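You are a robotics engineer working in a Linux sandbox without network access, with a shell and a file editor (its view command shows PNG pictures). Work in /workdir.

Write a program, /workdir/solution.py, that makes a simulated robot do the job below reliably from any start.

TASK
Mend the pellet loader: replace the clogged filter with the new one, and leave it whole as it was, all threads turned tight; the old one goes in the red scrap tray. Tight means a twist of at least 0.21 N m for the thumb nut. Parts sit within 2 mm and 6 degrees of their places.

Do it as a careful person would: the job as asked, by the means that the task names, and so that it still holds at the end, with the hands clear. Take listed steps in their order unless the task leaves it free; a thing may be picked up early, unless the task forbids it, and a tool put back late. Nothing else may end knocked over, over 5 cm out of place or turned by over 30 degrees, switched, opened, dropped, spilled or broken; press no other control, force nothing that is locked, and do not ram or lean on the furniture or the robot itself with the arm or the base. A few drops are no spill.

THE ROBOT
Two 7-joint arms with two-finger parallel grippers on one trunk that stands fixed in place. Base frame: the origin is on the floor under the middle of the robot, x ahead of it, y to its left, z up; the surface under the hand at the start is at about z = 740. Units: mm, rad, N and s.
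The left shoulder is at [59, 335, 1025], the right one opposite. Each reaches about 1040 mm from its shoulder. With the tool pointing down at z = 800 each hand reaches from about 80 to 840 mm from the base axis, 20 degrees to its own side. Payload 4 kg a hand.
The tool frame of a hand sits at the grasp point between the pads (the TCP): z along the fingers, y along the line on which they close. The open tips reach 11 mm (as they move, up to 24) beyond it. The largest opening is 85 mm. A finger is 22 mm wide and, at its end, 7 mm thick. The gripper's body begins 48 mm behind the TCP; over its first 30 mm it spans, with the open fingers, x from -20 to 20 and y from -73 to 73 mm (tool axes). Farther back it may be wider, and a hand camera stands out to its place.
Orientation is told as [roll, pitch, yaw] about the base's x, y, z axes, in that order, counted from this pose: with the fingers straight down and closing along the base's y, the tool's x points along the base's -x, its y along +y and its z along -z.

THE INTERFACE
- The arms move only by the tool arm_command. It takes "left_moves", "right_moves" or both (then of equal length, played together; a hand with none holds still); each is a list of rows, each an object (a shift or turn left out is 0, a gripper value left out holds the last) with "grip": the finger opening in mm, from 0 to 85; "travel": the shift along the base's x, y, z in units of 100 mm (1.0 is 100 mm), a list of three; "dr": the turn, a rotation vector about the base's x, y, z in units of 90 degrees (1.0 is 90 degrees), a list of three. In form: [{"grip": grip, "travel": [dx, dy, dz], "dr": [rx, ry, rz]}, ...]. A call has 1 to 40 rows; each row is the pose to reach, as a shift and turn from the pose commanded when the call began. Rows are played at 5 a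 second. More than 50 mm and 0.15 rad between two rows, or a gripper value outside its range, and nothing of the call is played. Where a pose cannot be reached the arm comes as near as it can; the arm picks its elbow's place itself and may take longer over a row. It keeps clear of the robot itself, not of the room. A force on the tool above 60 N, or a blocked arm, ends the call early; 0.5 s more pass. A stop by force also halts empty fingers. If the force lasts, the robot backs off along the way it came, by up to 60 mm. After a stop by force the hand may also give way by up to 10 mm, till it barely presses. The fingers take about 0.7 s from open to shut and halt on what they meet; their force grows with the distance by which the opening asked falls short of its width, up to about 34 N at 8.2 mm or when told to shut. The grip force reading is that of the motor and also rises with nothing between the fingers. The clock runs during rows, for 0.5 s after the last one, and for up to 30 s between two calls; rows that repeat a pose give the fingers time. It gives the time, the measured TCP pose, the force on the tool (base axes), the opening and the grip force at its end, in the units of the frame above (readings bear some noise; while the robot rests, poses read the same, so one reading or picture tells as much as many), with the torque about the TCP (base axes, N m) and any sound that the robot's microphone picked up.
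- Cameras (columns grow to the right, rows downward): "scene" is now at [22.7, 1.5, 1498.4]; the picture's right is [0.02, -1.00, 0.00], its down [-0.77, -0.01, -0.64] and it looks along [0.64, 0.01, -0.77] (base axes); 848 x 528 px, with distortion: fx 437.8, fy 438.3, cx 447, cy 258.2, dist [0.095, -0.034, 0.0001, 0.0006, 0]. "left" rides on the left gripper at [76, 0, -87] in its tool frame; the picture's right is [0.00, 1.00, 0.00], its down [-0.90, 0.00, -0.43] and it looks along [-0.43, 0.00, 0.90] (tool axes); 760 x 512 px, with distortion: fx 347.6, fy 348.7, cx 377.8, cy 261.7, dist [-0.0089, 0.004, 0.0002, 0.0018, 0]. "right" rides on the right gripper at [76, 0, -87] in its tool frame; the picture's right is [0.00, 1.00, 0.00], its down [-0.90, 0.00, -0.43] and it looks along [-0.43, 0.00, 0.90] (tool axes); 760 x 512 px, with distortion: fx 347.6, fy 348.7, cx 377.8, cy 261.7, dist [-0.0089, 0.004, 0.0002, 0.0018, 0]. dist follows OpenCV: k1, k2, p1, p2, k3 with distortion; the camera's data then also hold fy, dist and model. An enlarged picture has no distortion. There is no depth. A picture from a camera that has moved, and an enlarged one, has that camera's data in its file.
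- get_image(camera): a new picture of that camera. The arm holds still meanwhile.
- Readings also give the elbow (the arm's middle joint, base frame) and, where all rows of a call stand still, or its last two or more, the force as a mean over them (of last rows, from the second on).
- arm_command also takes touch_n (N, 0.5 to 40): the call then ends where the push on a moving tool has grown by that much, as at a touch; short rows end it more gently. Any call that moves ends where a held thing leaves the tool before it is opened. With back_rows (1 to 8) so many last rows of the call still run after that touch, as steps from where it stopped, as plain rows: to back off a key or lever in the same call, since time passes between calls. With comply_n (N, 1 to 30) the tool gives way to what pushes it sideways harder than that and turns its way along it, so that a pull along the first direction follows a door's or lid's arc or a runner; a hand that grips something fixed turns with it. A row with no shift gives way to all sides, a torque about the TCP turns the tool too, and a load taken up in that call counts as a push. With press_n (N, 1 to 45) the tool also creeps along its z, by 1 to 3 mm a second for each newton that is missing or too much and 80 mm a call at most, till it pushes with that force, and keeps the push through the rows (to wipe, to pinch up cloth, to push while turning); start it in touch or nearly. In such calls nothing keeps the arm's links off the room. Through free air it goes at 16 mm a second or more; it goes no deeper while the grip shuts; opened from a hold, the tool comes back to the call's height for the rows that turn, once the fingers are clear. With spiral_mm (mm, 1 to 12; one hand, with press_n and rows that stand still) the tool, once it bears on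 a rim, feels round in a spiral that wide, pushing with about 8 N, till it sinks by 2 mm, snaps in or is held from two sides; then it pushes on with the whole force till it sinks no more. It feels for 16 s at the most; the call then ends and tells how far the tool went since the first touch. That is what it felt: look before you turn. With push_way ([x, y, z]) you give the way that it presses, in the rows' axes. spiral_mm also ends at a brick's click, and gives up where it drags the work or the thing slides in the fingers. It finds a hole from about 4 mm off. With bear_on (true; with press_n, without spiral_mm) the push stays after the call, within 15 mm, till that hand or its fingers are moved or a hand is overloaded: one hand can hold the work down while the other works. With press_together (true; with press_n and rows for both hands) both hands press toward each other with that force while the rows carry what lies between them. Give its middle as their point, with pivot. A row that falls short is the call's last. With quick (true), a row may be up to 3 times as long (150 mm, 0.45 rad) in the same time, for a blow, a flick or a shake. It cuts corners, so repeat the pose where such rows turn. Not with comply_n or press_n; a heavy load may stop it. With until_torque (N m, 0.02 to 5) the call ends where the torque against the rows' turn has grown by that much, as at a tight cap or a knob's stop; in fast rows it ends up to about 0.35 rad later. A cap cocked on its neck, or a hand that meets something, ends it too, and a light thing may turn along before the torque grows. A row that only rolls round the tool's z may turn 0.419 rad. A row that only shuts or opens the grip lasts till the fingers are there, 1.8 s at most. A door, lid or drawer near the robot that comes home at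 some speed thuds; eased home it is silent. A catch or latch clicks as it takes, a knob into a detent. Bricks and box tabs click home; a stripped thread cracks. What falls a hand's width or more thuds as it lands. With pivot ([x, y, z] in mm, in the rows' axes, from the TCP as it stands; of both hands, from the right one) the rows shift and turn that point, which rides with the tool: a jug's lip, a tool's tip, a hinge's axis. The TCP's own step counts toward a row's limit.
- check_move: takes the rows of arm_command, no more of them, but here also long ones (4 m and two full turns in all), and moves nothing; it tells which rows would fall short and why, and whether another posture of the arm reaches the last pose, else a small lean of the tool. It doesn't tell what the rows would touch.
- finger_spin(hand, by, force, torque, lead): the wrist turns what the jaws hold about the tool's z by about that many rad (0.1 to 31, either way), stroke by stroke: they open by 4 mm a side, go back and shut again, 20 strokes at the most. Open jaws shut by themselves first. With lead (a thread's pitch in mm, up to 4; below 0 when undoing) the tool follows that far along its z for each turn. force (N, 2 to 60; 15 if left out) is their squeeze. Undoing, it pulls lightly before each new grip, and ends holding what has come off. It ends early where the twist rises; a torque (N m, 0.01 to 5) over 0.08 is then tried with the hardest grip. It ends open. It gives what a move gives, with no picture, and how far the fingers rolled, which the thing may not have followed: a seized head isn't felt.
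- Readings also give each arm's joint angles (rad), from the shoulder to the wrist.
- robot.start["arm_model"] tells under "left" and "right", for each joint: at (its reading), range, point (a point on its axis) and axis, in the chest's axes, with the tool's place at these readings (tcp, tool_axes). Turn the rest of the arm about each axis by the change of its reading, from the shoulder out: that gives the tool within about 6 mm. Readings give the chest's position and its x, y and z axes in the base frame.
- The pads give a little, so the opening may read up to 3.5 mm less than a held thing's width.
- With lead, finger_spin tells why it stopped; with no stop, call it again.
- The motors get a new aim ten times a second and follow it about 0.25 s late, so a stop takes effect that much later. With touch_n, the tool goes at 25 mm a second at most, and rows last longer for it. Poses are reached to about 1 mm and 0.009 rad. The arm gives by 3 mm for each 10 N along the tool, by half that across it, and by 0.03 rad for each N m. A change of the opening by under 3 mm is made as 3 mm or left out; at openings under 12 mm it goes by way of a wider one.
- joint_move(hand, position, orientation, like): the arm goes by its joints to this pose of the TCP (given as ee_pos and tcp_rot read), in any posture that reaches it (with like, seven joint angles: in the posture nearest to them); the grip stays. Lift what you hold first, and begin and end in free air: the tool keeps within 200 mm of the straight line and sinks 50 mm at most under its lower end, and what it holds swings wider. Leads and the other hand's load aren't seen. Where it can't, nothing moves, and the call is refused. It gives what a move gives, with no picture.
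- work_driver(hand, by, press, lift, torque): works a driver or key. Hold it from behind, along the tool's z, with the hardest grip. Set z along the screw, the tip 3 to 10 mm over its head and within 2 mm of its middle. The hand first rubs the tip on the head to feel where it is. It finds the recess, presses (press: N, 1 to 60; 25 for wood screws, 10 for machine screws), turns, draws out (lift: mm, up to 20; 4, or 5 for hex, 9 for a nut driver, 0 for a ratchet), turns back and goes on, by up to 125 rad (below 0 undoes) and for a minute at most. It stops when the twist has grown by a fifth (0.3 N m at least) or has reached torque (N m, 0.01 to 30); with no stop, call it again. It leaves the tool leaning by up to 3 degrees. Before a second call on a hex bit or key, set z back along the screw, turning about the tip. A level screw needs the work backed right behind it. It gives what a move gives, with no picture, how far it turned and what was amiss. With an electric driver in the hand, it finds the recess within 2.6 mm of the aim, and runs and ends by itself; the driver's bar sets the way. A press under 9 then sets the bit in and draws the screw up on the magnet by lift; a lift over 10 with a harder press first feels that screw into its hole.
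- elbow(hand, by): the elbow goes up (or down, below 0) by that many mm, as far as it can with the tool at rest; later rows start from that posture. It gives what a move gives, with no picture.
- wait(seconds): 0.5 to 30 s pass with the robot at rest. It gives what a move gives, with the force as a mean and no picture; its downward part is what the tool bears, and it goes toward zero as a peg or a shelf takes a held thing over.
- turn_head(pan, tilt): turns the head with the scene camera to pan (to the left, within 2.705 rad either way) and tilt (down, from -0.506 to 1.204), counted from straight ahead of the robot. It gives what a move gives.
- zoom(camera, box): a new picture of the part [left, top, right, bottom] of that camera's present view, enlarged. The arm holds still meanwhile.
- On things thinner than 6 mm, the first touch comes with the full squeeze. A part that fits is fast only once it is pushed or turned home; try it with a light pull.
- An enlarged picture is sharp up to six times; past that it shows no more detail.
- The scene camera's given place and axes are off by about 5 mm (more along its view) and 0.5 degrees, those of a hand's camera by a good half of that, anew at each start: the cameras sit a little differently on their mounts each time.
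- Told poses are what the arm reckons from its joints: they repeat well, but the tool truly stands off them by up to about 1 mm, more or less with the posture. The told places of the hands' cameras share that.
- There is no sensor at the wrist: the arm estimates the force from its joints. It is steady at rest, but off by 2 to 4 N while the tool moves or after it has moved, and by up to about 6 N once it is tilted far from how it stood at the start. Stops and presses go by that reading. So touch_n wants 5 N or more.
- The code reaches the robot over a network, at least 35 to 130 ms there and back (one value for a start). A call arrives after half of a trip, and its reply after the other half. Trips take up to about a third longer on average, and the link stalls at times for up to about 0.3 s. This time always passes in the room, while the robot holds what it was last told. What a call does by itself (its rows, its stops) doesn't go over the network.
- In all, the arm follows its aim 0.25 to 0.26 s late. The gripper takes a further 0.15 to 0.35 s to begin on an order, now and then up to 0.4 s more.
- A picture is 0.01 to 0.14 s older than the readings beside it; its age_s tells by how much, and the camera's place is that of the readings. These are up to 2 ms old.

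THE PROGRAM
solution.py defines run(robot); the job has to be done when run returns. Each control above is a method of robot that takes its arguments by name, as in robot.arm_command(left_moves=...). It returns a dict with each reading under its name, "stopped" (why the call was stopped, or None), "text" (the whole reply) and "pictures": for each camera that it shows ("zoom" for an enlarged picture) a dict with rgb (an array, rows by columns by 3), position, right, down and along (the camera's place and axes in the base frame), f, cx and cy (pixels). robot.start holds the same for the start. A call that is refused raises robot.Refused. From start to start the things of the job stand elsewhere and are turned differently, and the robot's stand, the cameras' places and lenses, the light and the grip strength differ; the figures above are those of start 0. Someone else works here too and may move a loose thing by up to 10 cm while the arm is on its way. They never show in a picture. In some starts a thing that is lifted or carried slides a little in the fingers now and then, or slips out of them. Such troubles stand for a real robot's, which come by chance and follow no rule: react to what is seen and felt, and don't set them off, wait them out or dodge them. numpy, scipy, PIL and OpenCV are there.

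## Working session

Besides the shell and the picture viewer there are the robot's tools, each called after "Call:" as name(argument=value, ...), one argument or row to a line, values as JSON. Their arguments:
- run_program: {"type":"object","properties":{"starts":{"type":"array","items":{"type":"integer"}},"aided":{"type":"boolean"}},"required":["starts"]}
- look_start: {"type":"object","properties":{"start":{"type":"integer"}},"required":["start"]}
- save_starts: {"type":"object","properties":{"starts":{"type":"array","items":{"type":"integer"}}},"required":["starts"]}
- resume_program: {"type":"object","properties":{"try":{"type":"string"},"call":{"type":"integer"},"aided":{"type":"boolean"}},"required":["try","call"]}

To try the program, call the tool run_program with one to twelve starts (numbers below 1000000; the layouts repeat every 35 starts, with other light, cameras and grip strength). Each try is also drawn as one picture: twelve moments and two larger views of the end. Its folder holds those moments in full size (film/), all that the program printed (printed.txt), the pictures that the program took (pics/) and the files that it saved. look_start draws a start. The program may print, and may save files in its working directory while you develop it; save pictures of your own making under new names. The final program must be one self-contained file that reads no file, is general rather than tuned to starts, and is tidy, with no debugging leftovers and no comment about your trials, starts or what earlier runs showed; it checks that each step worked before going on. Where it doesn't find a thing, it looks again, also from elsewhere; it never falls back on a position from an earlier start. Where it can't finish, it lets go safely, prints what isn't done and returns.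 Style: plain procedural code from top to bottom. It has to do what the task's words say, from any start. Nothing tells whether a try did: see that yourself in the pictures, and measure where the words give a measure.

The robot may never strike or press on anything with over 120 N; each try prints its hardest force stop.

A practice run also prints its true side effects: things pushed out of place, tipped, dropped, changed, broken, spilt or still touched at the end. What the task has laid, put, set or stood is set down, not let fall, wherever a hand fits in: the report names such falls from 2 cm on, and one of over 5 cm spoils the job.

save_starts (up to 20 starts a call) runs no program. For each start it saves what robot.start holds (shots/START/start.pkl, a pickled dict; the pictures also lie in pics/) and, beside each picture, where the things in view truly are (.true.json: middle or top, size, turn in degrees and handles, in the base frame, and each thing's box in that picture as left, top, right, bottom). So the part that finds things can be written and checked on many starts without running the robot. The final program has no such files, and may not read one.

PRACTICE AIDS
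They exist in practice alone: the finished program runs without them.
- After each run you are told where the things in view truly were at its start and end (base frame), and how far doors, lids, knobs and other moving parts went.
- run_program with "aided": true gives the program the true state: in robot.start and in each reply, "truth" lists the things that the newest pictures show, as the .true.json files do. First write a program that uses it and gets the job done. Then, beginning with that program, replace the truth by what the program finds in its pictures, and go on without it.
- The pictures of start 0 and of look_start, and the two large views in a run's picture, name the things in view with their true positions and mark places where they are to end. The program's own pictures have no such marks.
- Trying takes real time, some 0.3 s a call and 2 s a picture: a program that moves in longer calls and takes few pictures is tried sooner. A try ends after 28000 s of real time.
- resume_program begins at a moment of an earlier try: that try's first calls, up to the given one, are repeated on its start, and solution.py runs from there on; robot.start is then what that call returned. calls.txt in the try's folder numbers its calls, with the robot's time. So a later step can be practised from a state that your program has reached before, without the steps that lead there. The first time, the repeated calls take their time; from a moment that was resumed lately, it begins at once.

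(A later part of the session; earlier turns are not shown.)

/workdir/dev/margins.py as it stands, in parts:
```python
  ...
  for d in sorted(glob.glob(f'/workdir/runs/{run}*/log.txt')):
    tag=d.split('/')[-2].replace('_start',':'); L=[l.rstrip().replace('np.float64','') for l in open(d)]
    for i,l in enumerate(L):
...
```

```bash
cd /workdir; for s in 604 605 611; do echo == $s; sed -n '/DROP/,$p' runs/047_start$s/log.txt | grep -v "  pose\|patches\|truth \[\]\|  sight\|STEP" | awk '!/SEARCH/ || $NF>0.36' | grep -v "truth.*9[45][0-9]\.[0-9]* " | sed 's/np.float64//g' | cut -c1-190 | head -34; done; grep -c RAKE runs/047_*/log.txt | cut -c15- | tr '\n' ' '
```

```text
== 604
 121.4 #61 DROP [623.95 143.47 866.    -1.32  -0.04]
 132.2 #72 SEARCH nut 3 [624.01 143.38 752.  ] [621.32 144.82 749.  ] 0.000 0.580
 132.2 #72 RIGHTING nut 3 left ((-3.269815743854009), (-0.09999999999999998), array([ 0.,  0., 13.]), 29.5)
 156.7 #74   truth [('thumb nut', [623.0, 144.0, 749.0], 740.0, -43.0, 0)] hand [621.43 144.83 798.49  -3.27  -0.1 ]
 170.4 #83 SEARCH nut 3 [624.32 144.82 752.  ] [621.45 144.55 749.  ] 0.000 0.580
 170.4 #83 RIGHTING nut 3 left ((-3.1727063160314812), (-0.09999999999999998), array([ 0.,  0., 13.]), 29.5)
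 199.4 #85   truth [('thumb nut', [623.0, 144.0, 749.0], 740.0, -43.0, 0)] hand [621.31 144.59 798.69  -3.17  -0.1 ]
 212.8 #94 SEARCH nut 3 [624.45 144.55 752.  ] [621.21 144.72 749.  ] 0.000 0.590
 212.8 #94 RIGHTING nut 3 left ((-3.216772593167398), (-0.09999999999999998), array([ 0.,  0., 13.]), 29.5)
 240.3 #96   truth [('thumb nut', [623.0, 144.0, 749.0], 740.0, -43.0, 0)] hand [621.14 144.39 798.29  -3.21  -0.11]
 253.5 #105 SEARCH nut 3 [624.21 144.72 752.  ] [621.5  144.64 749.  ] 0.000 0.581
 253.5 #105 RIGHTING nut 3 left ((-3.2422623424479733), (-0.09999999999999998), array([ 0.,  0., 13.]), 29.5)
 279.3 #107   truth [('thumb nut', [623.0, 144.0, 749.0], 740.0, -43.0, 0)] hand [621.44 144.83 797.79  -3.24  -0.1 ]
 293.8 #116 SEARCH nut 3 [624.5  144.64 752.  ] [621.2  144.55 749.  ] 0.000 0.579
 293.8 #116 RIGHTING nut 3 left ((-3.1423766464195135), (-0.09999999999999998), array([ 0.,  0., 13.]), 29.5)
 318.2 #118   truth [('thumb nut', [623.0, 144.0, 749.0], 740.0, -43.0, 0)] hand [620.57 144.69 797.59  -3.14  -0.11]
 330.9 #127 SEARCH nut 3 [624.2  144.55 752.  ] [621.36 144.59 749.  ] 0.000 0.588
 330.9 #127 RIGHTING nut 3 left ((-3.125723646510568), (-0.09999999999999998), array([ 0.,  0., 13.]), 29.5)
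 356.5 #129   truth [('thumb nut', [623.0, 144.0, 749.0], 740.0, -43.0, 0)] hand [620.83 144.9  798.09  -3.12  -0.1 ]
 369.4 #138 SEARCH nut 3 [624.36 144.59 752.  ] [621.48 144.53 749.  ] 0.000 0.577
 369.4 #138 RIGHTING nut 3 left ((-3.323247227497916), (-0.09999999999999998), array([ 0.,  0., 13.]), 29.5)
 396.4 #140   truth [('thumb nut', [623.0, 144.0, 749.0], 740.0, -43.0, 0)] hand [621.36 144.8  798.09  -3.32  -0.1 ]
 409.6 #149 SEARCH nut 3 [624.48 144.53 752.  ] [621.26 144.63 749.  ] 0.000 0.584
 409.6 #149 RIGHTING nut 3 left ((-3.1170554280926424), (-0.09999999999999998), array([ 0.,  0., 13.]), 29.5)
 433.3 #151   truth [('thumb nut', [623.0, 144.0, 749.0], 740.0, -43.0, 0)] hand [621.05 144.83 797.39  -3.11  -0.1 ]
 446.7 #160 SEARCH nut 3 [624.26 144.63 752.  ] [621.41 144.6  749.  ] 0.000 0.583
 446.7 #160 RIGHTING nut 3 left ((-3.328054278738057), (-0.09999999999999998), array([ 0.,  0., 13.]), 29.5)
 475.2 #162   truth [('thumb nut', [623.0, 144.0, 749.0], 740.0, -43.0, 0)] hand [621.53 144.26 797.18  -3.32  -0.1 ]
 490.1 #171 SEARCH nut 3 [624.41 144.6  752.  ] [621.44 144.64 749.  ] 0.000 0.588
 490.1 #171 RIGHTING nut 3 left ((-3.080233395779913), (-0.09999999999999998), array([ 0.,  0., 13.]), 29.5)
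 518.2 #173   truth [('thumb nut', [623.0, 144.0, 749.0], 740.0, -43.0, 0)] hand [621.23 144.77 797.29  -3.08  -0.1 ]
 529.9 #180 END
== 605
  95.0 #44 DROP [628.09 169.13 866.    -0.28  -0.02]
 105.3 #55 SEARCH nut 3 [629.41 169.81 760.  ] [631.21 169.7  749.  ] 0.000 0.536
 105.3 #55 RIGHTING nut 3 right None
 142.9 #63 SEARCH nut 3 [631.21 169.7  760.  ] [631.32 169.65 749.  ] 0.000 0.524
 142.9 #63 RIGHTING nut 3 left ((-3.2211872095241336), (-0.19), array([ 0.,  0., 13.]), 29.5)
 168.0 #65   truth [('thumb nut', [630.0, 169.0, 749.0], 740.0, 148.0, 0)] hand [631.57 170.05 797.89  -3.22  -0.18]
 168.0 #65 seen nut 3 [630.98 169.96 740.  ] -2.505 0.490
 171.1 #67   truth [('thumb nut', [630.0, 169.0, 749.0], 740.0, 148.0, 0)] hand [631.37 170.45 752.99  -3.22  -0.18]
 171.1 #67 between nut 3 [ 0.44 -0.59  0.  ] [ 0.39  0.5  -0.01  0.    0.01] 1.927 0.310
 185.1 #77 SEARCH nut 3 [630.98 169.96 760.  ] [631.38 169.64 749.  ] 0.000 0.529
 185.1 #77 RIGHTING nut 3 right None
 222.7 #85 SEARCH nut 3 [631.38 169.64 760.  ] [631.35 169.68 749.  ] 0.000 0.522
 222.7 #85 RIGHTING nut 3 right None
 256.8 #88 END
== 611
 106.4 #50 DROP [577.53  15.98 866.    -0.19   0.14]
 117.1 #61 SEARCH nut 3 [553.18  30.95 752.  ] [550.6   31.1  752.31] 33.817 0.562
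 117.1 #61 RIGHTING nut 3 left ((-3.3876245152872126), (0.08000000000000007), array([ 0.,  0., 13.]), 29.5)
 137.5 #63   truth [('thumb nut', [550.0, 32.0, 752.0], 733.0, -83.0, 35)] hand [552.23  30.74 801.35  -3.39   0.08]
 151.0 #72 SEARCH nut 3 [552.21  30.69 752.  ] [552.88  30.33 749.  ] 0.000 0.420
 151.0 #72 RIGHTING nut 3 left ((-3.0214148249300914), (-0.010000000000000009), array([ 0.,  0., 13.]), 29.5)
 185.6 #74   truth [('thumb nut', [550.0, 32.0, 752.0], 733.0, -83.0, 35)] hand [552.11  30.24 798.1   -3.02  -0.01]
 199.3 #83 SEARCH nut 3 [552.88  30.33 752.  ] [553.15  30.42 749.  ] 0.000 0.417
 199.3 #83 RIGHTING nut 3 left ((-3.0147048771943634), (-0.010000000000000009), array([ 0.,  0., 13.]), 29.5)
 233.9 #85   truth [('thumb nut', [550.0, 32.0, 752.0], 733.0, -83.0, 35)] hand [553.01  30.31 798.5   -3.02  -0.01]
 247.2 #94 SEARCH nut 3 [553.15  30.42 752.  ] [553.22  30.63 749.  ] 0.000 0.437
 247.2 #94 RIGHTING nut 3 left ((-2.887707007734279), (0.08000000000000007), array([ 0.,  0., 13.]), 29.5)
 281.6 #96   truth [('thumb nut', [547.0, 33.0, 749.0], 740.0, -80.0, 0)] hand [552.5   30.24 798.15  -2.89   0.07]
 295.1 #105 SEARCH nut 3 [550.22  30.63 752.  ] [547.    31.68 749.  ] 0.000 0.605
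 295.1 #105 RIGHTING nut 3 left ((-3.110186811257011), (0.08000000000000007), array([ 0.,  0., 13.]), 29.5)
 328.9 #107   truth [('thumb nut', [547.0, 33.0, 749.0], 740.0, -80.0, 0)] hand [546.75  31.68 798.05  -3.11   0.08]
 343.0 #116 SEARCH nut 3 [550.    31.68 752.  ] [547.05  31.41 749.  ] 0.000 0.635
 343.0 #116 RIGHTING nut 3 left ((-2.879781689803696), (0.17000000000000004), array([ 0.,  0., 13.]), 29.5)
 377.5 #118   truth [('thumb nut', [547.0, 33.0, 749.0], 740.0, -80.0, 0)] hand [546.59  30.82 798.12  -2.88   0.16]
 390.7 #127 SEARCH nut 3 [ 532.05 -232.59  752.  ] [ 528.47 -235.71  752.7 ] 48.701 0.381
 390.7 #127 SEARCH nut 3 [550.05  31.41 752.  ] [547.08  31.54 749.  ] 0.000 0.632
 390.7 #127 RIGHTING nut 3 left ((-2.9780471485179594), (0.08000000000000007), array([ 0.,  0., 13.]), 29.5)
 425.4 #129   truth [('thumb nut', [547.0, 33.0, 749.0], 740.0, -80.0, 0)] hand [546.72  30.84 798.35  -2.98   0.08]
 440.0 #138 SEARCH nut 3 [550.08  31.54 752.  ] [547.08  31.55 749.  ] 0.000 0.621
 440.0 #138 RIGHTING nut 3 left ((-3.20695255926087), (-0.010000000000000009), array([ 0.,  0., 13.]), 29.5)
 474.9 #140   truth [('thumb nut', [547.0, 33.0, 749.0], 740.0, -80.0, 0)] hand [547.06  31.6  798.7   -3.21  -0.02]
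 487.9 #149 SEARCH nut 3 [550.08  31.55 752.  ] [547.08  31.5  749.  ] 0.000 0.622
 487.9 #149 RIGHTING nut 3 left ((-2.863373767976566), (0.17000000000000004), array([ 0.,  0., 13.]), 29.5)
 522.4 #151   truth [('thumb nut', [547.0, 33.0, 749.0], 740.0, -80.0, 0)] hand [546.77  32.12 798.53  -2.86   0.17]
 535.5 #160 SEARCH nut 3 [550.08  31.5  752.  ] [546.96  31.68 749.  ] 0.000 0.630
 535.5 #160 RIGHTING nut 3 left ((-2.887484368193915), (0.17000000000000004), array([ 0.,  0., 13.]), 29.5)
 569.9 #162   truth [('thumb nut', [547.0, 33.0, 749.0], 740.0, -80.0, 0)] hand [546.95  31.13 798.33  -2.89   0.17]
 581.8 #169 END
600/log.txt:0 601/log.txt:0 602/log.txt:1 603/log.txt:0 604/log.txt:0 605/log.txt:0 606/log.txt:0 607/log.txt:0 608/log.txt:0 609/log.txt:0 610/log.txt:0 611/log.txt:0 
```

```bash
cd /workdir && cp dev/final_045.py solution.py && wc -l solution.py src/*.py && diff -r src src_045; cat dev/wall_exp.py; cat dev/build.py
```

```text
  1624 solution.py
   194 src/a_head.py
   223 src/b_motion.py
   380 src/c_vision.py
   202 src/d_look.py
   664 src/e_task.py
  3287 total
diff -r src/a_head.py src_045/a_head.py
66c66
<     "housing": dict(solids=[(0, 0, 14, 0, 27), (45, -78, 22, 0, 65), (56, -97, 22, 0, 65), (0, 74, 12, 0, 4), (0, -74, 12, 0, 4)]
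---
>     "housing": dict(solids=[(0, 0, 14, 0, 27), (45, -78, 22, 0, 65), (56, -97, 22, 0, 65)]
diff -r src/e_task.py src_045/e_task.py
283c283
<             touch[:3] -= 4 * tool_axes(touch)[:, 2] + (((middle - points) @ way).max() + 10) * way
---
>             touch[:3] -= 7.5 * tool_axes(touch)[:, 2] + (((middle - points) @ way).max() + 10) * way


_park, _rake, _search = park, rake, search


def park(hand):
    if not DBG.get("dropped"):
        DBG["dropped"] = 1
        rng = np.random.default_rng(int(abs(world["left"]["fix"][0]) * 1e6))
        spot = things["housing"]["at"] + 85 * toward(np.radians(rng.uniform(150, 218)))
        state = np.array([*spot[:2], 866, outward(hand, spot) + rng.uniform(-1.2, 1.2), rng.uniform(-0.3, 0.4)])
        travel(hand, raised(state, 5))
        move(hand, state)
        name = put_away(hand)
        set_grip(hand, 50)
        log("DROP", state)
        things[name]["lost"] = True
        raise Setback("dropped on purpose")
    return _park(hand)


def limited(key, most):
    DBG[key] = DBG.get(key, 0) + 1
    if DBG[key] > most:
        DBG["tries"] = 0
        raise Setback("too many " + key)


def rake(name):
    limited("rakes", 4)
    return _rake(name)


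def search(name):
    limited("searches", 10)
    return _search(name)


def begin(robot, steps):
    world["robot"] = Counter(robot)
    return steps[:5] + [(remove, "nut 3")]
"""build.py [final] | [resume=TRY:STEP[:ATTEMPT]] [stop=STEP] [extra=file]"""
import sys,pickle,base64,glob
src=''.join(open(f).read() for f in sorted(glob.glob('/workdir/src/*.py')))
opt=dict(a.split('=') for a in sys.argv[1:] if '=' in a)
def loadall(f):
    out=[]
    with open(f,'rb') as h:
        while True:
            try: out.append(pickle.load(h))
            except EOFError: return out
if 'final' in sys.argv:
    src=''.join(l for l in src.splitlines(True) if not l.rstrip().endswith('#D'))
else:
    cfg=''
    if 'stop' in opt: cfg+='DBG["stop"]=%r\n'%(tuple(opt['stop'].split(',')),)
    if 'resume' in opt:
        t,step,*k=opt['resume'].split(':')
        st=[s for s in loadall(f'/workdir/runs/{t}/checkpoints.pkl') if s['step']==tuple(step.split(','))][int(k[0]) if k else 0]
        cfg+='DBG["resume"]=%r\n'%base64.b64encode(pickle.dumps(st)).decode(); print('resume',t,'call',st['calls'])
    src+=open('/workdir/dev/debug.py').read().replace('#CONFIG',cfg)
    if 'extra' in opt: src+=open(opt['extra']).read()
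compile(src,'solution.py','exec'); open('/workdir/solution.py','w').write(src); print(len(src.splitlines()),'lines')
```

```bash
cd /workdir && cat src/a_head.py src/b_motion.py
```

```text
"""Changes the filter of the pellet loader.

The thumb nuts, the lid and the filter cover come off and are parked on the table, the clogged
filter goes into the scrap tray, the new one goes in, and everything is put back and tightened.

A hand's state is [x, y, z, heading, tilt]: the pinch point between the pads, the direction in
which its camera stands out, and how far the fingers lean that way. A thing's pose is the middle
of its foot ("at") and its rotation ("rot"). Units: mm, rad, N.
"""
import cv2
import numpy as np
from scipy.spatial.transform import Rotation

TABLE = 740.0
FRONT, BACK = 425.0, 170.0      # the table is free this far before and behind the loader's middle
SIDE = 500.0                    # a wrist this far to its left is still clear of the wall
AHEAD = np.array([620.0, 0.0, TABLE])   # the middle of what the arms reach on the table
UP = np.array([0.0, 0.0, 1.0])
DOWN = np.diag([-1.0, 1.0, -1.0])

SHOULDER = {"left": np.array([60.0, 330.0, 1025.0]), "right": np.array([60.0, -330.0, 1025.0])}
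UPPER_ARM, FOREARM = 421.0, 314.0
REACH = 712.0           # shoulder to wrist, with the elbow still a little bent
WRIST = 326.0           # wrist to pinch point
PINCH = 16.7            # pinch point beyond the TCP

STUD_CIRCLE = 80.0
STUD_ANGLES = np.radians([0, 120, 240])
STUD_TOP = TABLE + 95
THREAD = 7.5            # how far a nut rises before it is free
RISE_PER_RAD = 1.25 / (2 * np.pi)
TIGHT = 0.21            # N m
SEEN = 0.38             # least match of an outline that counts as the thing
NUTS = ["nut 1", "nut 2", "nut 3"]


def toward(angle):
    return np.stack([np.cos(angle), np.sin(angle), 0 * angle], -1)


def circle_of(angles, distance, *size):
    return [(distance * np.cos(angle), distance * np.sin(angle), *size) for angle in angles]


TRAY_CORNERS = np.array([(75, -60), (75, 60), (-75, 60), (-75, -60), (75, -60)])
TRAY_SIDES = list(zip(TRAY_CORNERS, TRAY_CORNERS[1:]))
TRAY_FLOOR = TABLE + 4

# hold: height of the pinch point over the foot; seat: height of the foot in the loader; entry: height of the foot
# as it meets spigot, bore or stud; rests: how far its axis can lean when it lies on the table;
# solids: cylinders along its axis (x, y, radius, bottom, top).
FILTER = dict(height=72, width=55, hold=57, seat=TABLE + 14, entry=TABLE + 27, rests=(0, np.pi / 2),
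              solids=[(0, 0, 28, 0, 72)])
PARTS = {
    "nut": dict(height=18, width=29.5, hold=13, seat=TABLE + 85, entry=STUD_TOP, rests=(0, 0.85, np.pi / 2, np.pi),
                solids=[(0, 0, 9, 0, 7), (0, 0, 14.5, 7, 18)]),
    "lid": dict(height=63, width=34, hold=52, seat=TABLE + 80, entry=STUD_TOP, rests=(0, 2.32, np.pi),
                solids=[(0, 0, 68, 0, 5), (0, 0, 38, 5, 37), (0, 0, 17, 37, 61)]
                + circle_of(STUD_ANGLES, STUD_CIRCLE, 18, 0, 5)),
    "cover": dict(height=29, width=22, hold=24, seat=TABLE + 78, entry=TABLE + 86, rests=(0, 1.05, 2.39, np.pi),
                  solids=[(0, 0, 14, 0, 8), (0, 0, 28, 8, 12.5), (0, 0, 11, 12.5, 29)]),
    "old filter": FILTER,
    "new filter": FILTER,
    "tray": dict(height=35, solids=[(-18, 0, 57, 0, 4), (18, 0, 57, 0, 4)]
                 + [(*(0.97 * point), 5, 0, 35) for a, b in TRAY_SIDES for point in np.linspace(a, b, 14, endpoint=False)]),
    "housing": dict(solids=[(0, 0, 14, 0, 27), (45, -78, 22, 0, 65), (56, -97, 22, 0, 65), (0, 74, 12, 0, 4), (0, -74, 12, 0, 4)]
                    + circle_of(np.radians(np.arange(0, 360, 8)), 63, 3.5, 0, 80)
                    + circle_of(STUD_ANGLES, STUD_CIRCLE, 18, 62, 80) + circle_of(STUD_ANGLES, STUD_CIRCLE, 4, 80, 95)),
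}

world = {}      # the robot, its last reply and the state of each hand
things = {}     # where everything is believed to be
homes = {}      # where each part belongs


class Setback(Exception):
    """A step did not work, and may be tried again."""


def turn(vector):
    return Rotation.from_rotvec(vector).as_matrix()


def wrap(angle, period=2 * np.pi):
    return (angle + period / 2) % period - period / 2


def yaw_of(rot):
    return np.arctan2(rot[1, 0], rot[0, 0])


def apart(a, b):
    return np.linalg.norm(np.asarray(a)[..., :2] - np.asarray(b)[..., :2], axis=-1)


def thing_at(kind, at, yaw=0.0):
    return {"kind": kind, "at": np.array(at, float), "rot": turn(UP * yaw)}


def on_axis(thing, height):
    return thing["at"] + height * thing["rot"][:, 2]


def lean_of(thing):
    return np.arccos(np.clip(thing["rot"][2, 2], -1, 1))


def upright(thing):
    return lean_of(thing) < 0.1


def overturned(thing):
    return thing["kind"] == "lid" and lean_of(thing) > 1.5


def turned(thing, vector, pivot):
    return dict(thing, at=pivot + turn(vector) @ (thing["at"] - pivot), rot=turn(vector) @ thing["rot"])


def tool_axes(state):
    return Rotation.from_euler("yz", [state[4], state[3] + np.pi]).as_matrix() @ DOWN


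def gripper_boxes(width):
    """Fingers, links, body, wrist and camera as boxes (low corner, high corner) in tool axes from the pinch point."""
    half = width / 2
    tip = np.sqrt(57.5 ** 2 - (half - 5.5) ** 2) - 33 - PINCH
    side = [((-11, half, tip - 10), (11, half + 8, tip)),
            ((-12, half, tip - 40), (12, half + 14, tip - 10)),
            ((-15, half, tip - 60), (15, half + 32, tip - 40)),
            ((-20, min(half, 25), -93), (20, min(half + 36, 73), tip - 60))]
    other = [((a[0], -b[1], a[2]), (b[0], -a[1], b[2])) for a, b in side]
    return np.array(side + other + [((-20, -40, -93), (20, 40, -65)), ((-45, -45, -250), (45, 45, -93)),
                                    ((55, -20, -140), (100, 20, -93))], float)


def bounds(thing):
    """Upright cylinders (x, y, radius, top, bottom) round the solids of a thing."""
    x, y, radius, bottom, top = np.transpose(PARTS[thing["kind"]]["solids"])
    middle = thing["at"] + np.column_stack([x, y, (bottom + top) / 2]) @ thing["rot"].T
    sine, cosine, half = np.sin(lean_of(thing)), abs(thing["rot"][2, 2]), (top - bottom) / 2
    wide = np.maximum(np.hypot(radius, sine * half), sine * half + cosine * radius)
    high = cosine * half + sine * radius
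    return np.column_stack([middle[:, :2], wide, middle[:, 2] + high, middle[:, 2] - high])


def surface(thing):
    """Points round the solids of a thing."""
    rings = [[x, y, z] + share * radius * toward(np.radians(np.arange(0, 360, 15)))
             for x, y, radius, bottom, top in PARTS[thing["kind"]]["solids"]
             for share, z in ((0.4, bottom), (1, bottom), (1, top))]
    return thing["at"] + np.vstack(rings) @ thing["rot"].T


def lowest(thing):
    return bounds(thing)[:, 4].min()


def obstacles(*without, stray=0):
    """The bounds of everything known; a filter that stands loose gets wider by stray."""
    rows = [np.zeros((0, 5))]
    for name, thing in things.items():
        if name not in without:
            rows.append(bounds(thing) + [0, 0, stray * ("filter" in name and thing["at"][2] < TABLE + 8), 0, 0])
    return np.vstack(rows)


def in_tray(place, inset=0):
    return (np.abs((place - things["tray"]["at"]) @ things["tray"]["rot"])[:2] < TRAY_CORNERS[1] - inset).all()


def on_table(place):
    return -FRONT < place[0] - things["housing"]["at"][0] < BACK + 60 and apart(place, (0, 0)) > 270


def floor_at(place):
    return TRAY_FLOOR if in_tray(place) else TABLE


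def taken_up(point, cylinders):
    level, height = gaps(point[None], cylinders)
    return bool(((level < 3) & (height < 5) & (point[2] > cylinders[:, 4] - 5)).any())


def gaps(points, cylinders):
    """For each point and each cylinder: the level gap between them and the point's height over its top."""
    return apart(points[:, None], cylinders) - cylinders[:, 2], points[:, 2:] - cylinders[:, 3]


def roofed(name):
    """Whether something juts out over a thing on the table, so that it cannot be lifted straight up."""
    points, cylinders = surface(things[name]), obstacles(name)
    under = (gaps(points, cylinders)[0] < -1) & (points[:, 2:] < np.minimum(cylinders[:, 4] - 5, TABLE + 60))
    return under.any() and lowest(things[name]) < TABLE + 8


# ---------------------------------------------------------------- moving

def reading(hand, name):
    return np.array(world["reply"][f"{hand}_{name}"], float)


def outward(hand, place):
    return np.arctan2(place[1] - SHOULDER[hand][1], place[0] - SHOULDER[hand][0])


def in_reach(hand, state, reach=REACH):
    wrist = state[:3] - WRIST * tool_axes(state)[:, 2]
    return 330 < np.linalg.norm(wrist - SHOULDER[hand]) < reach and max(wrist[1], state[1] - 80) < world["side"]


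def handy(hand, state):
    """Whether the state is in reach with the joints of the wrist well within their ranges."""
    if not in_reach(hand, state):
        return False
    way = state[:3] - WRIST * tool_axes(state)[:, 2] - SHOULDER[hand]
    length, side = np.linalg.norm(way), toward(np.arctan2(way[0], -way[1]))
    forearm = turn(side * np.arccos((FOREARM ** 2 + length ** 2 - UPPER_ARM ** 2) / (2 * FOREARM * length))) @ way / length
    first, bend, last = Rotation.from_matrix([np.cross(side, forearm), side, forearm] @ tool_axes(state)).as_euler("ZYZ")
    return abs(first) < 1.9 and 0.45 < bend < 1.9 and abs(wrap(last + np.pi)) < 2.5


def raised(state, by):
    return state + [0, 0, by, 0, 0]


def tool_pose(hand):
    """The pinch point and the tool's axes as measured."""
    axes = Rotation.from_euler("xyz", reading(hand, "tcp_rot")).as_matrix() @ DOWN
    return reading(hand, "ee_pos") + PINCH * axes[:, 2], axes


def measured(hand):
    point, axes = tool_pose(hand)
    out = outward(hand, point)
    return np.array([*point, out + wrap(np.arctan2(axes[0, 1], -axes[1, 1]) - out), np.arcsin(axes[2, 0])])


def take_measured(hand):
    """Takes the measured pose as the commanded one, as it is in free air and after a stop."""
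    world[hand].update(state=measured(hand), aim=tool_pose(hand))


def play(hand, states, grip=None, quick=False):
    """Leads the hand through these states, one row each; a hand that leans to one side is first set level."""
    arm = world[hand]
    roll = Rotation.from_matrix(arm["aim"][1] @ tool_axes(arm["state"]).T).as_rotvec()
    levelling = int(np.linalg.norm(roll) / 0.04)
    states = [arm["state"]] * levelling + states
    for first in range(0, len(states), 40):
        point, axes = arm["aim"]
        rows, spin = [], np.zeros(3)
        for index, state in enumerate(states[first:first + 40], first + 1):
            new = turn(roll * max(0, 1 - index / (levelling + 1))) @ tool_axes(state)
            short = Rotation.from_matrix(new @ axes.T).as_rotvec()
            long = short * (1 - 2 * np.pi / (np.linalg.norm(short) + 1e-9))
            spin = long if np.linalg.norm(long - spin) < np.linalg.norm(short - spin) else short
            shift = state[:3] - point - PINCH * (new[:, 2] - axes[:, 2])
            rows.append({"travel": (shift / 100).tolist(), "dr": (spin / (np.pi / 2)).tolist()})
            arm.update(state=np.array(state), aim=(state[:3].copy(), new))
        if grip is not None:
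            rows[0]["grip"] = float(grip)
        world["reply"] = world["robot"].arm_command(**{hand + "_moves": rows}, quick=quick)
        remark(hand)  #D
        stopped = world["reply"]["stopped"]
        if stopped:
            take_measured(hand)
        if arm["held"] and reading(hand, "grip_width") < arm["held"]["width"] / 2:
            name = put_away(hand)
            things[name]["lost"] = True
            raise Setback(f"the {name} slipped out of the fingers")
        if stopped:
            raise Setback(stopped)


def line(start, goal, step=40.0, spin=0.14):
    count = max(1, int(np.ceil(max(np.linalg.norm((goal - start)[:3]) / step, np.linalg.norm((goal - start)[3:]) / spin))))
    return [start + (goal - start) * k / count for k in range(1, count + 1)]


def move(hand, goal, step=40.0, grip=None):
    play(hand, line(world[hand]["state"], goal, step), grip)


def set_grip(hand, width):
    play(hand, [world[hand]["state"]], width)


def miss(hand, goal):
    """How far the hand is from a state, with turns counted as the way of its camera."""
    return np.linalg.norm((measured(hand) - goal) * [1, 1, 1, 80, 80])


def settle(hand, goal):
    """In free air: gives the hand time to come to the goal, and tells whether it did; if not, notes where it is."""
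    for _ in range(2):
        if miss(hand, goal) < 2:
            return True
        log("settle", measured(hand) - goal, reading(hand, "joint angles"))  #D
        play(hand, [goal] * 4)
    take_measured(hand)
    return False


def body_points(width, held=None):
    """Points on a hand and on what it holds, in tool axes from the pinch point."""
    parts = [np.stack(np.meshgrid(*[np.linspace(a, b, 2 + int((b - a) / 16)) for a, b in zip(low, high)]), -1).reshape(-1, 3)
             for low, high in gripper_boxes(width)]
    return np.vstack(parts + [surface(held)] if held else parts)


def room_round(state, body, cylinders, sideways=False):
    """The level gap, up to 16 mm, that the hand's body leaves to these cylinders; below zero where it does not fit.

    Only a hand that comes sideways can get under an overhang."""
    points, cylinders = state[:3] + body @ tool_axes(state).T, cylinders[apart(cylinders, state) < 350]
    level, height = gaps(points, cylinders)
    beside = (height < 1.5) & ((points[:, 2:] > cylinders[:, 4] - 5) | (not sideways))
    return level[beside].min(initial=16) if points[:, 2].min() > TABLE + 0.5 else -1


def cross(hand, goal, grip=None):
    """Leads the hand to the goal, over whatever lies between; a load goes no higher than it has to."""
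    arm = world[hand]
    start, held = arm["state"], arm["held"]
    step, margin, over = (20, 14, 12) if held else (40, 22, 15)
    body = body_points(max(reading(hand, "grip_width"), grip or 0), held)
    cylinders = obstacles(held["name"] if held else None, stray=100 * (apart(start, goal) > 30))
    way = np.array([start] + line(start, goal, step))
    for state in way[1:-1] if held else []:
        state[2] = TABLE
    for state in way:
        points = state[:3] + body @ tool_axes(state).T
        level, height = gaps(points, cylinders)
        state[2] += max(0, TABLE + 36 - points[:, 2].min(), over - height[level < margin].min(initial=over))
    z = np.pad(way[:, 2], 1, "edge")
    z = np.max([z[:-2], z[1:-1], z[2:]], 0)
    way[:, 2] = np.minimum(np.maximum.accumulate(z), np.maximum.accumulate(z[::-1])[::-1])
    if way[0, 2] > start[2] + 3:
        move(hand, way[0], 1.2 * step)
    corners = [arm["state"], *way[1:], way[-1]]
    rows = [state for a, b in zip(corners, corners[1:]) for state in line(a, b, 44, 0.141)]
    play(hand, rows + line(way[-1], goal, step) + [goal], grip)
    if not settle(hand, goal) and miss(hand, goal) < 30:
        move(hand, goal)
        settle(hand, goal)


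def rest_state(hand):
    return np.array([400, 1.35 * SHOULDER[hand][1], TABLE + 260, 0, 0])


def unfold(hand):
    """Draws the hand up and brings the arm aside by its joints, into a posture that leaves the wrist room to turn."""
    state, now = rest_state(hand), world[hand]["state"]
    if now[2] < state[2] - 30:
        move(hand, raised(now, state[2] - now[2]))
    axes = tool_axes(state)
    try:
        world["reply"] = world["robot"].joint_move(
            hand=hand, position=(state[:3] - PINCH * axes[:, 2]).tolist(),
            orientation=Rotation.from_matrix(axes @ DOWN).as_euler("xyz").tolist(), like=[0, 0.3, 0, 1.5, 0, 1.3, 0])
    except world["robot"].Refused:
        take_measured(hand)
        cross(hand, state)
    take_measured(hand)


def travel(hand, goal, grip=None):
    """Takes the hand to the goal; where the arm's posture keeps it off, it sets out anew from its rest."""
    for _ in range(2):
        cross(hand, goal, grip)
        if miss(hand, goal) < 10:
            return
        log("TEXT unfolding", goal, measured(hand), reading(hand, "joint angles"))  #D
        unfold(hand)
    raise Setback(f"the {hand} hand does not get there")


def use(hand):
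    """Gets the other arm out of this one's way."""
    other = "right" if hand == "left" else "left"
    if apart(world[other]["state"], rest_state(other)) > 30:
        travel(other, rest_state(other))


def held_pose(hand):
    point, axes = tool_pose(hand)
    held = world[hand]["held"]
    return dict(held, at=point + axes @ held["at"], rot=axes @ held["rot"])


def hold(hand, name, thing):
    """Notes that the hand holds this thing, in this pose."""
    point, axes = tool_pose(hand)
    world[hand]["held"] = dict(kind=thing["kind"], name=name, at=(thing["at"] - point) @ axes, rot=axes.T @ thing["rot"],
                               width=reading(hand, "grip_width"))


def put_away(hand):
    """Notes that what the hand held stays where it is now."""
    pose = held_pose(hand)
    things[pose["name"]] = thing_at(pose["kind"], pose["at"], yaw_of(pose["rot"])) if upright(pose) else pose
    world[hand]["held"] = None
    return pose["name"]


def upright_tilt(held):
    return np.arctan2(held["rot"][0, 2], -held["rot"][2, 2])


def carrying_state(hand, foot, heading):
    """The state in which the held thing stands upright with its foot at this point."""
    held = world[hand]["held"]
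    state = np.array([*foot, heading, upright_tilt(held)])
    state[:3] -= tool_axes(state) @ held["at"]
    return state
```

```bash
cd /workdir && cat src/d_look.py
```

```text
# ---------------------------------------------------------------- looking

def look(camera):
    pic = world["robot"].get_image(camera=camera)["pictures"][camera]
    if camera == "scene":
        keep(camera, pic)  #D
        return prepared(pic)
    keep(camera, pic)  #D
    return prepared(corrected(pic, world[camera]["fix"]), *tool_pose(camera), reading(camera, "grip_width"))


def view(hand, place):
    """A picture of a place from well above, or from as near to it as the hand gets."""
    use(hand)
    heading, distance = outward(hand, place), apart(place, SHOULDER[hand])
    tilt = np.clip((distance - 330) / 500, 0, 0.4)
    state = np.array([*SHOULDER[hand][:2], TABLE + 210, heading, tilt])
    state[:3] += max(distance + 74 - 360 * tilt, 330) * toward(heading)
    while not in_reach(hand, state) and apart(state, SHOULDER[hand]) > 400:
        state += [*(-15 * toward(heading)), 0, 0.02]
    cross(hand, state, 85)
    pic = look(hand)
    if miss(hand, state) > 10:
        log("TEXT unfolding after view", state, measured(hand), reading(hand, "joint angles"))  #D
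        unfold(hand)
    return pic


def overview(pan=0.0, tilt=0.88):
    """A picture from the head, with both arms out of its way."""
    use("left")
    use("right")
    world["robot"].turn_head(pan=pan, tilt=tilt)
    return look("scene")


def survey():
    """Pictures of the table, one after the other: from the head turned this way and that, then from the hands."""
    for pan, tilt in [(0, 0.88), (0.35, 0.8), (-0.35, 0.8), (0, 1.1)]:
        yield overview(pan, tilt)
    for place in AHEAD + [(0, 200, 0), (0, 0, 0), (0, -250, 0)]:
        yield view("left" if place[1] >= 0 else "right", place)


def hidden(pic, thing, cylinders):
    """Whether one of these cylinders stands in the thing's place or in the line of sight to it."""
    top = on_axis(thing, PARTS[thing["kind"]]["height"] - 5)
    way = pic["position"] - top
    level, height = gaps(top + np.outer(np.arange(0, 150, 4), way / np.linalg.norm(way)), cylinders)
    return bool(((level < 0) & (height < 0)).any())


def sight(name, pic, half):
    """The thing of this name, if the picture shows it within half of its believed place."""
    thing = things[name]
    others = spots(pic, thing["kind"], thing["at"], half, thing["at"][2]) if upright(thing) else []
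    guesses = [thing] + [dict(thing, at=spot["at"]) for spot in others
                         if on_table(spot["at"]) and not hidden(pic, spot, obstacles(name))]
    for guess in sorted(guesses, key=lambda guess: apart(guess["at"], thing["at"])):
        seen = locate(pic, guess, 12)
        log("  sight", name, seen["at"], seen["off"][2], seen["match"])  #D
        if seen["match"] > (SEEN if upright(thing) else SEEN - 0.1):
            return seen
    return None


def notice(pic, without, half=125):
    """Notes where the picture shows that another thing standing on the table has been moved."""
    for name in [name for name in homes if name != without]:
        thing = things[name]
        if thing["at"][2] < TABLE + 1 and apart(thing["at"], pic["position"]) < 400 and not thing.get("lost"):
            seen = sight(name, pic, half)
            elsewhere = seen and seen["match"] > SEEN + 0.1 and apart(seen["at"], thing["at"]) > 15
            if elsewhere and not taken_up(patch_of(seen), obstacles(name)):
                log("NOTICE", name, thing["at"], seen["at"], seen["match"])  #D
                things[name] = seen


def nearer_hand(place):
    return "left" if apart(place, SHOULDER["left"]) < max(850, apart(place, SHOULDER["right"])) else "right"


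def patch_of(thing):
    return on_axis(thing, PATCHES[thing["kind"]][1])


def search(name):
    """Looks for a thing from four sides, round the place where it was last believed to be, then all over the table."""
    thing, loader = things[name], things["housing"]["at"]
    others = obstacles(name, "housing", "tray", *[other for other in homes if things[other].get("lost")])
    farther = [loader + [x, y, 0] for x in (-240, 20) for y in (-340, 0, 340)]
    for place in [patch_of(thing)] + sorted(farther, key=lambda place: apart(place, thing["at"])):
        hand = nearer_hand(place)
        around = place + np.array([(-120, 0, 0), (0, 100, 0), (70, 0, 0), (0, -100, 0)]) @ turn(UP * outward(hand, place)).T
        pics = [view(hand, np.minimum(point, loader + [BACK, np.inf, 0])) for point in around]
        pics += thing.pop("close_ups", [])
        maps, best = [edge_maps(pic, thing["kind"]) for pic in pics], {"match": SEEN}
        for point in [p for p in patches(pics, thing["kind"], place, 270) if on_table(p) and not taken_up(p, others)][:4]:
            seen = pose_near(pics, maps, thing, point)
            log("SEARCH", name, point, on_axis(seen, PARTS[seen["kind"]]["height"] / 2), np.degrees(lean_of(seen)), seen["match"])  #D
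            if seen["match"] > best["match"] and not taken_up(patch_of(seen), others):
                best = seen
            if best["match"] > SEEN + 0.08:
                break
        if "at" in best:
            things[name] = best
            for pic in pics:
                notice(pic, name, 250)
            return
    raise Setback(f"the {name} is nowhere to be seen")


def whereabouts(name):
    if things[name].get("lost"):
        search(name)
    return things[name]


def place_loader(middle, yaw):
    world["side"] = middle[1] + SIDE
    things["housing"] = thing_at("housing", [middle[0], middle[1], TABLE], yaw)
    for name in ("lid", "cover", "old filter", "new filter"):
        homes[name] = thing_at(name, [middle[0], middle[1], PARTS[name]["seat"]], yaw)
    for name, angle in zip(NUTS, STUD_ANGLES):
        homes[name] = thing_at("nut", things["housing"]["at"] + STUD_CIRCLE * toward(yaw + angle), yaw)
        homes[name]["at"][2] = PARTS["nut"]["seat"]
    things.update({name: dict(home) for name, home in homes.items() if name != "new filter"})


def find_loader():
    """Spots the loader and makes sure of it from straight above."""
    for pic in survey():
        middle, yaw, clear = spot_loader(pic, AHEAD, 480)
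        log("loader", middle, yaw, clear)  #D
        if clear > 0.3:
            middle, yaw, clear = spot_loader(view("left", middle), middle, 170)
            log("loader", middle, yaw, clear)  #D
            if clear > 0.4:
                return place_loader(middle, yaw)
    raise Setback("the loader is nowhere to be seen")


def find_spares():
    """Finds the scrap tray and the new filter."""
    for pic in survey():
        tray = spot_tray(pic, AHEAD, 560)
        if tray and tray["whole"] and "tray" not in things:
            things["tray"] = tray
        if "new filter" not in things:
            found = [locate(pic, spot, 10, [0]) for spot in spots(pic, "new filter", AHEAD, 480, TABLE) if on_table(spot["at"])]
            log("new", [(t["at"], t["match"]) for t in found])  #D
            if found and max(t["match"] for t in found) > SEEN:
                things["new filter"] = max(found, key=lambda t: t["match"])
        if "tray" in things and "new filter" in things:
            return
    raise Setback("the scrap tray or the new filter is nowhere to be seen")


def calibrate():
    """Sees the lid from several sides, which tells how the left camera sits and where the loader truly is."""
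    guess, pics = homes["lid"], []
    world["left"]["fix"] = np.zeros(6)
    out = outward("left", guess["at"])
    for askew, height in [(0, 135), (-1.5, 100), (0, 85), (1.5, 100)]:
        state = np.array([*(guess["at"] + height * UP - 30 * toward(out + askew)), out + askew, 0])
        while not in_reach("left", state) and apart(state, SHOULDER["left"]) > 400:
            state[:3] -= 5 * toward(out)
        travel("left", state, 85)
        pics.append(look("left"))
    lids = [locate(pic, guess, 14, (-8, -4, 0, 4, 8)) for pic in pics]
    log("  lids", [(t["at"], yaw_of(t["rot"]), t["match"]) for t in lids])  #D
    rows = [np.column_stack([pic["right"], pic["down"], pic["along"], -np.eye(3)[:, :2]]) for pic in pics]
    rough = np.linalg.lstsq(np.vstack(rows), np.hstack([guess["at"] - t["at"] - t["off"] for t in lids]), rcond=None)[0]
    rough = np.r_[rough[:3], 0, 0, 0, guess["at"][:2] + rough[3:], np.median([yaw_of(lid["rot"]) for lid in lids])]

    def scene(change):
        x = rough + change
        return [(corrected(pic, x[:6]), thing_at("lid", [x[6], x[7], guess["at"][2]], x[8])) for pic in pics]

    change = fit_edges(scene, (2, 2, 2, 0.006, 0.006, 0.006, 2, 2, 0.02), (2, 1.5, 1, 1, 1))
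    found, agreement = rough + change, np.mean([match(*pair) for pair in scene(change)])
    log("calibrated", rough, found, agreement)  #D
    if agreement < SEEN - 0.07 or np.abs(found[:3]).max() > 15:
        raise Setback("the views of the lid do not agree")
    world["left"]["fix"] = found[:6]
    place_loader(found[6:8], found[8])


def check_hold(hand, pic):
    """Notes how the held thing now sits in the fingers, and gives how far it has slid."""
    pose, axes = held_pose(hand), turn(UP * measured(hand)[3])
    firm = fit([pic], rough_fit(pic, pose, 2.5, axes[:, :2] * [1, 0.5]), (3, 1, 0.3, 0, 0.007, 0.1), axes)
    slid = fit([pic], rough_fit(pic, dict(pose, at=pose["at"] - 7 * UP), 12, axes[:, ::2]), (3, 1, 3, 0, 0.07, 0.1), axes)
    sunk = slid["at"][2] < pose["at"][2] - 1.5
    seen = slid if slid["match"] > firm["match"] + (0.12 if sunk or firm["match"] < SEEN else 0.3) else firm
    log("hold", pose["name"], (seen["at"] - pose["at"]) @ axes, Rotation.from_matrix(axes.T @ seen["rot"] @ pose["rot"].T @ axes).as_rotvec(), [round(t["match"], 2) for t in (firm, slid)], seen["at"])  #D
    if seen["match"] < SEEN:
        return np.inf
    hold(hand, pose["name"], seen)
    return np.linalg.norm(seen["at"] - pose["at"])
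```

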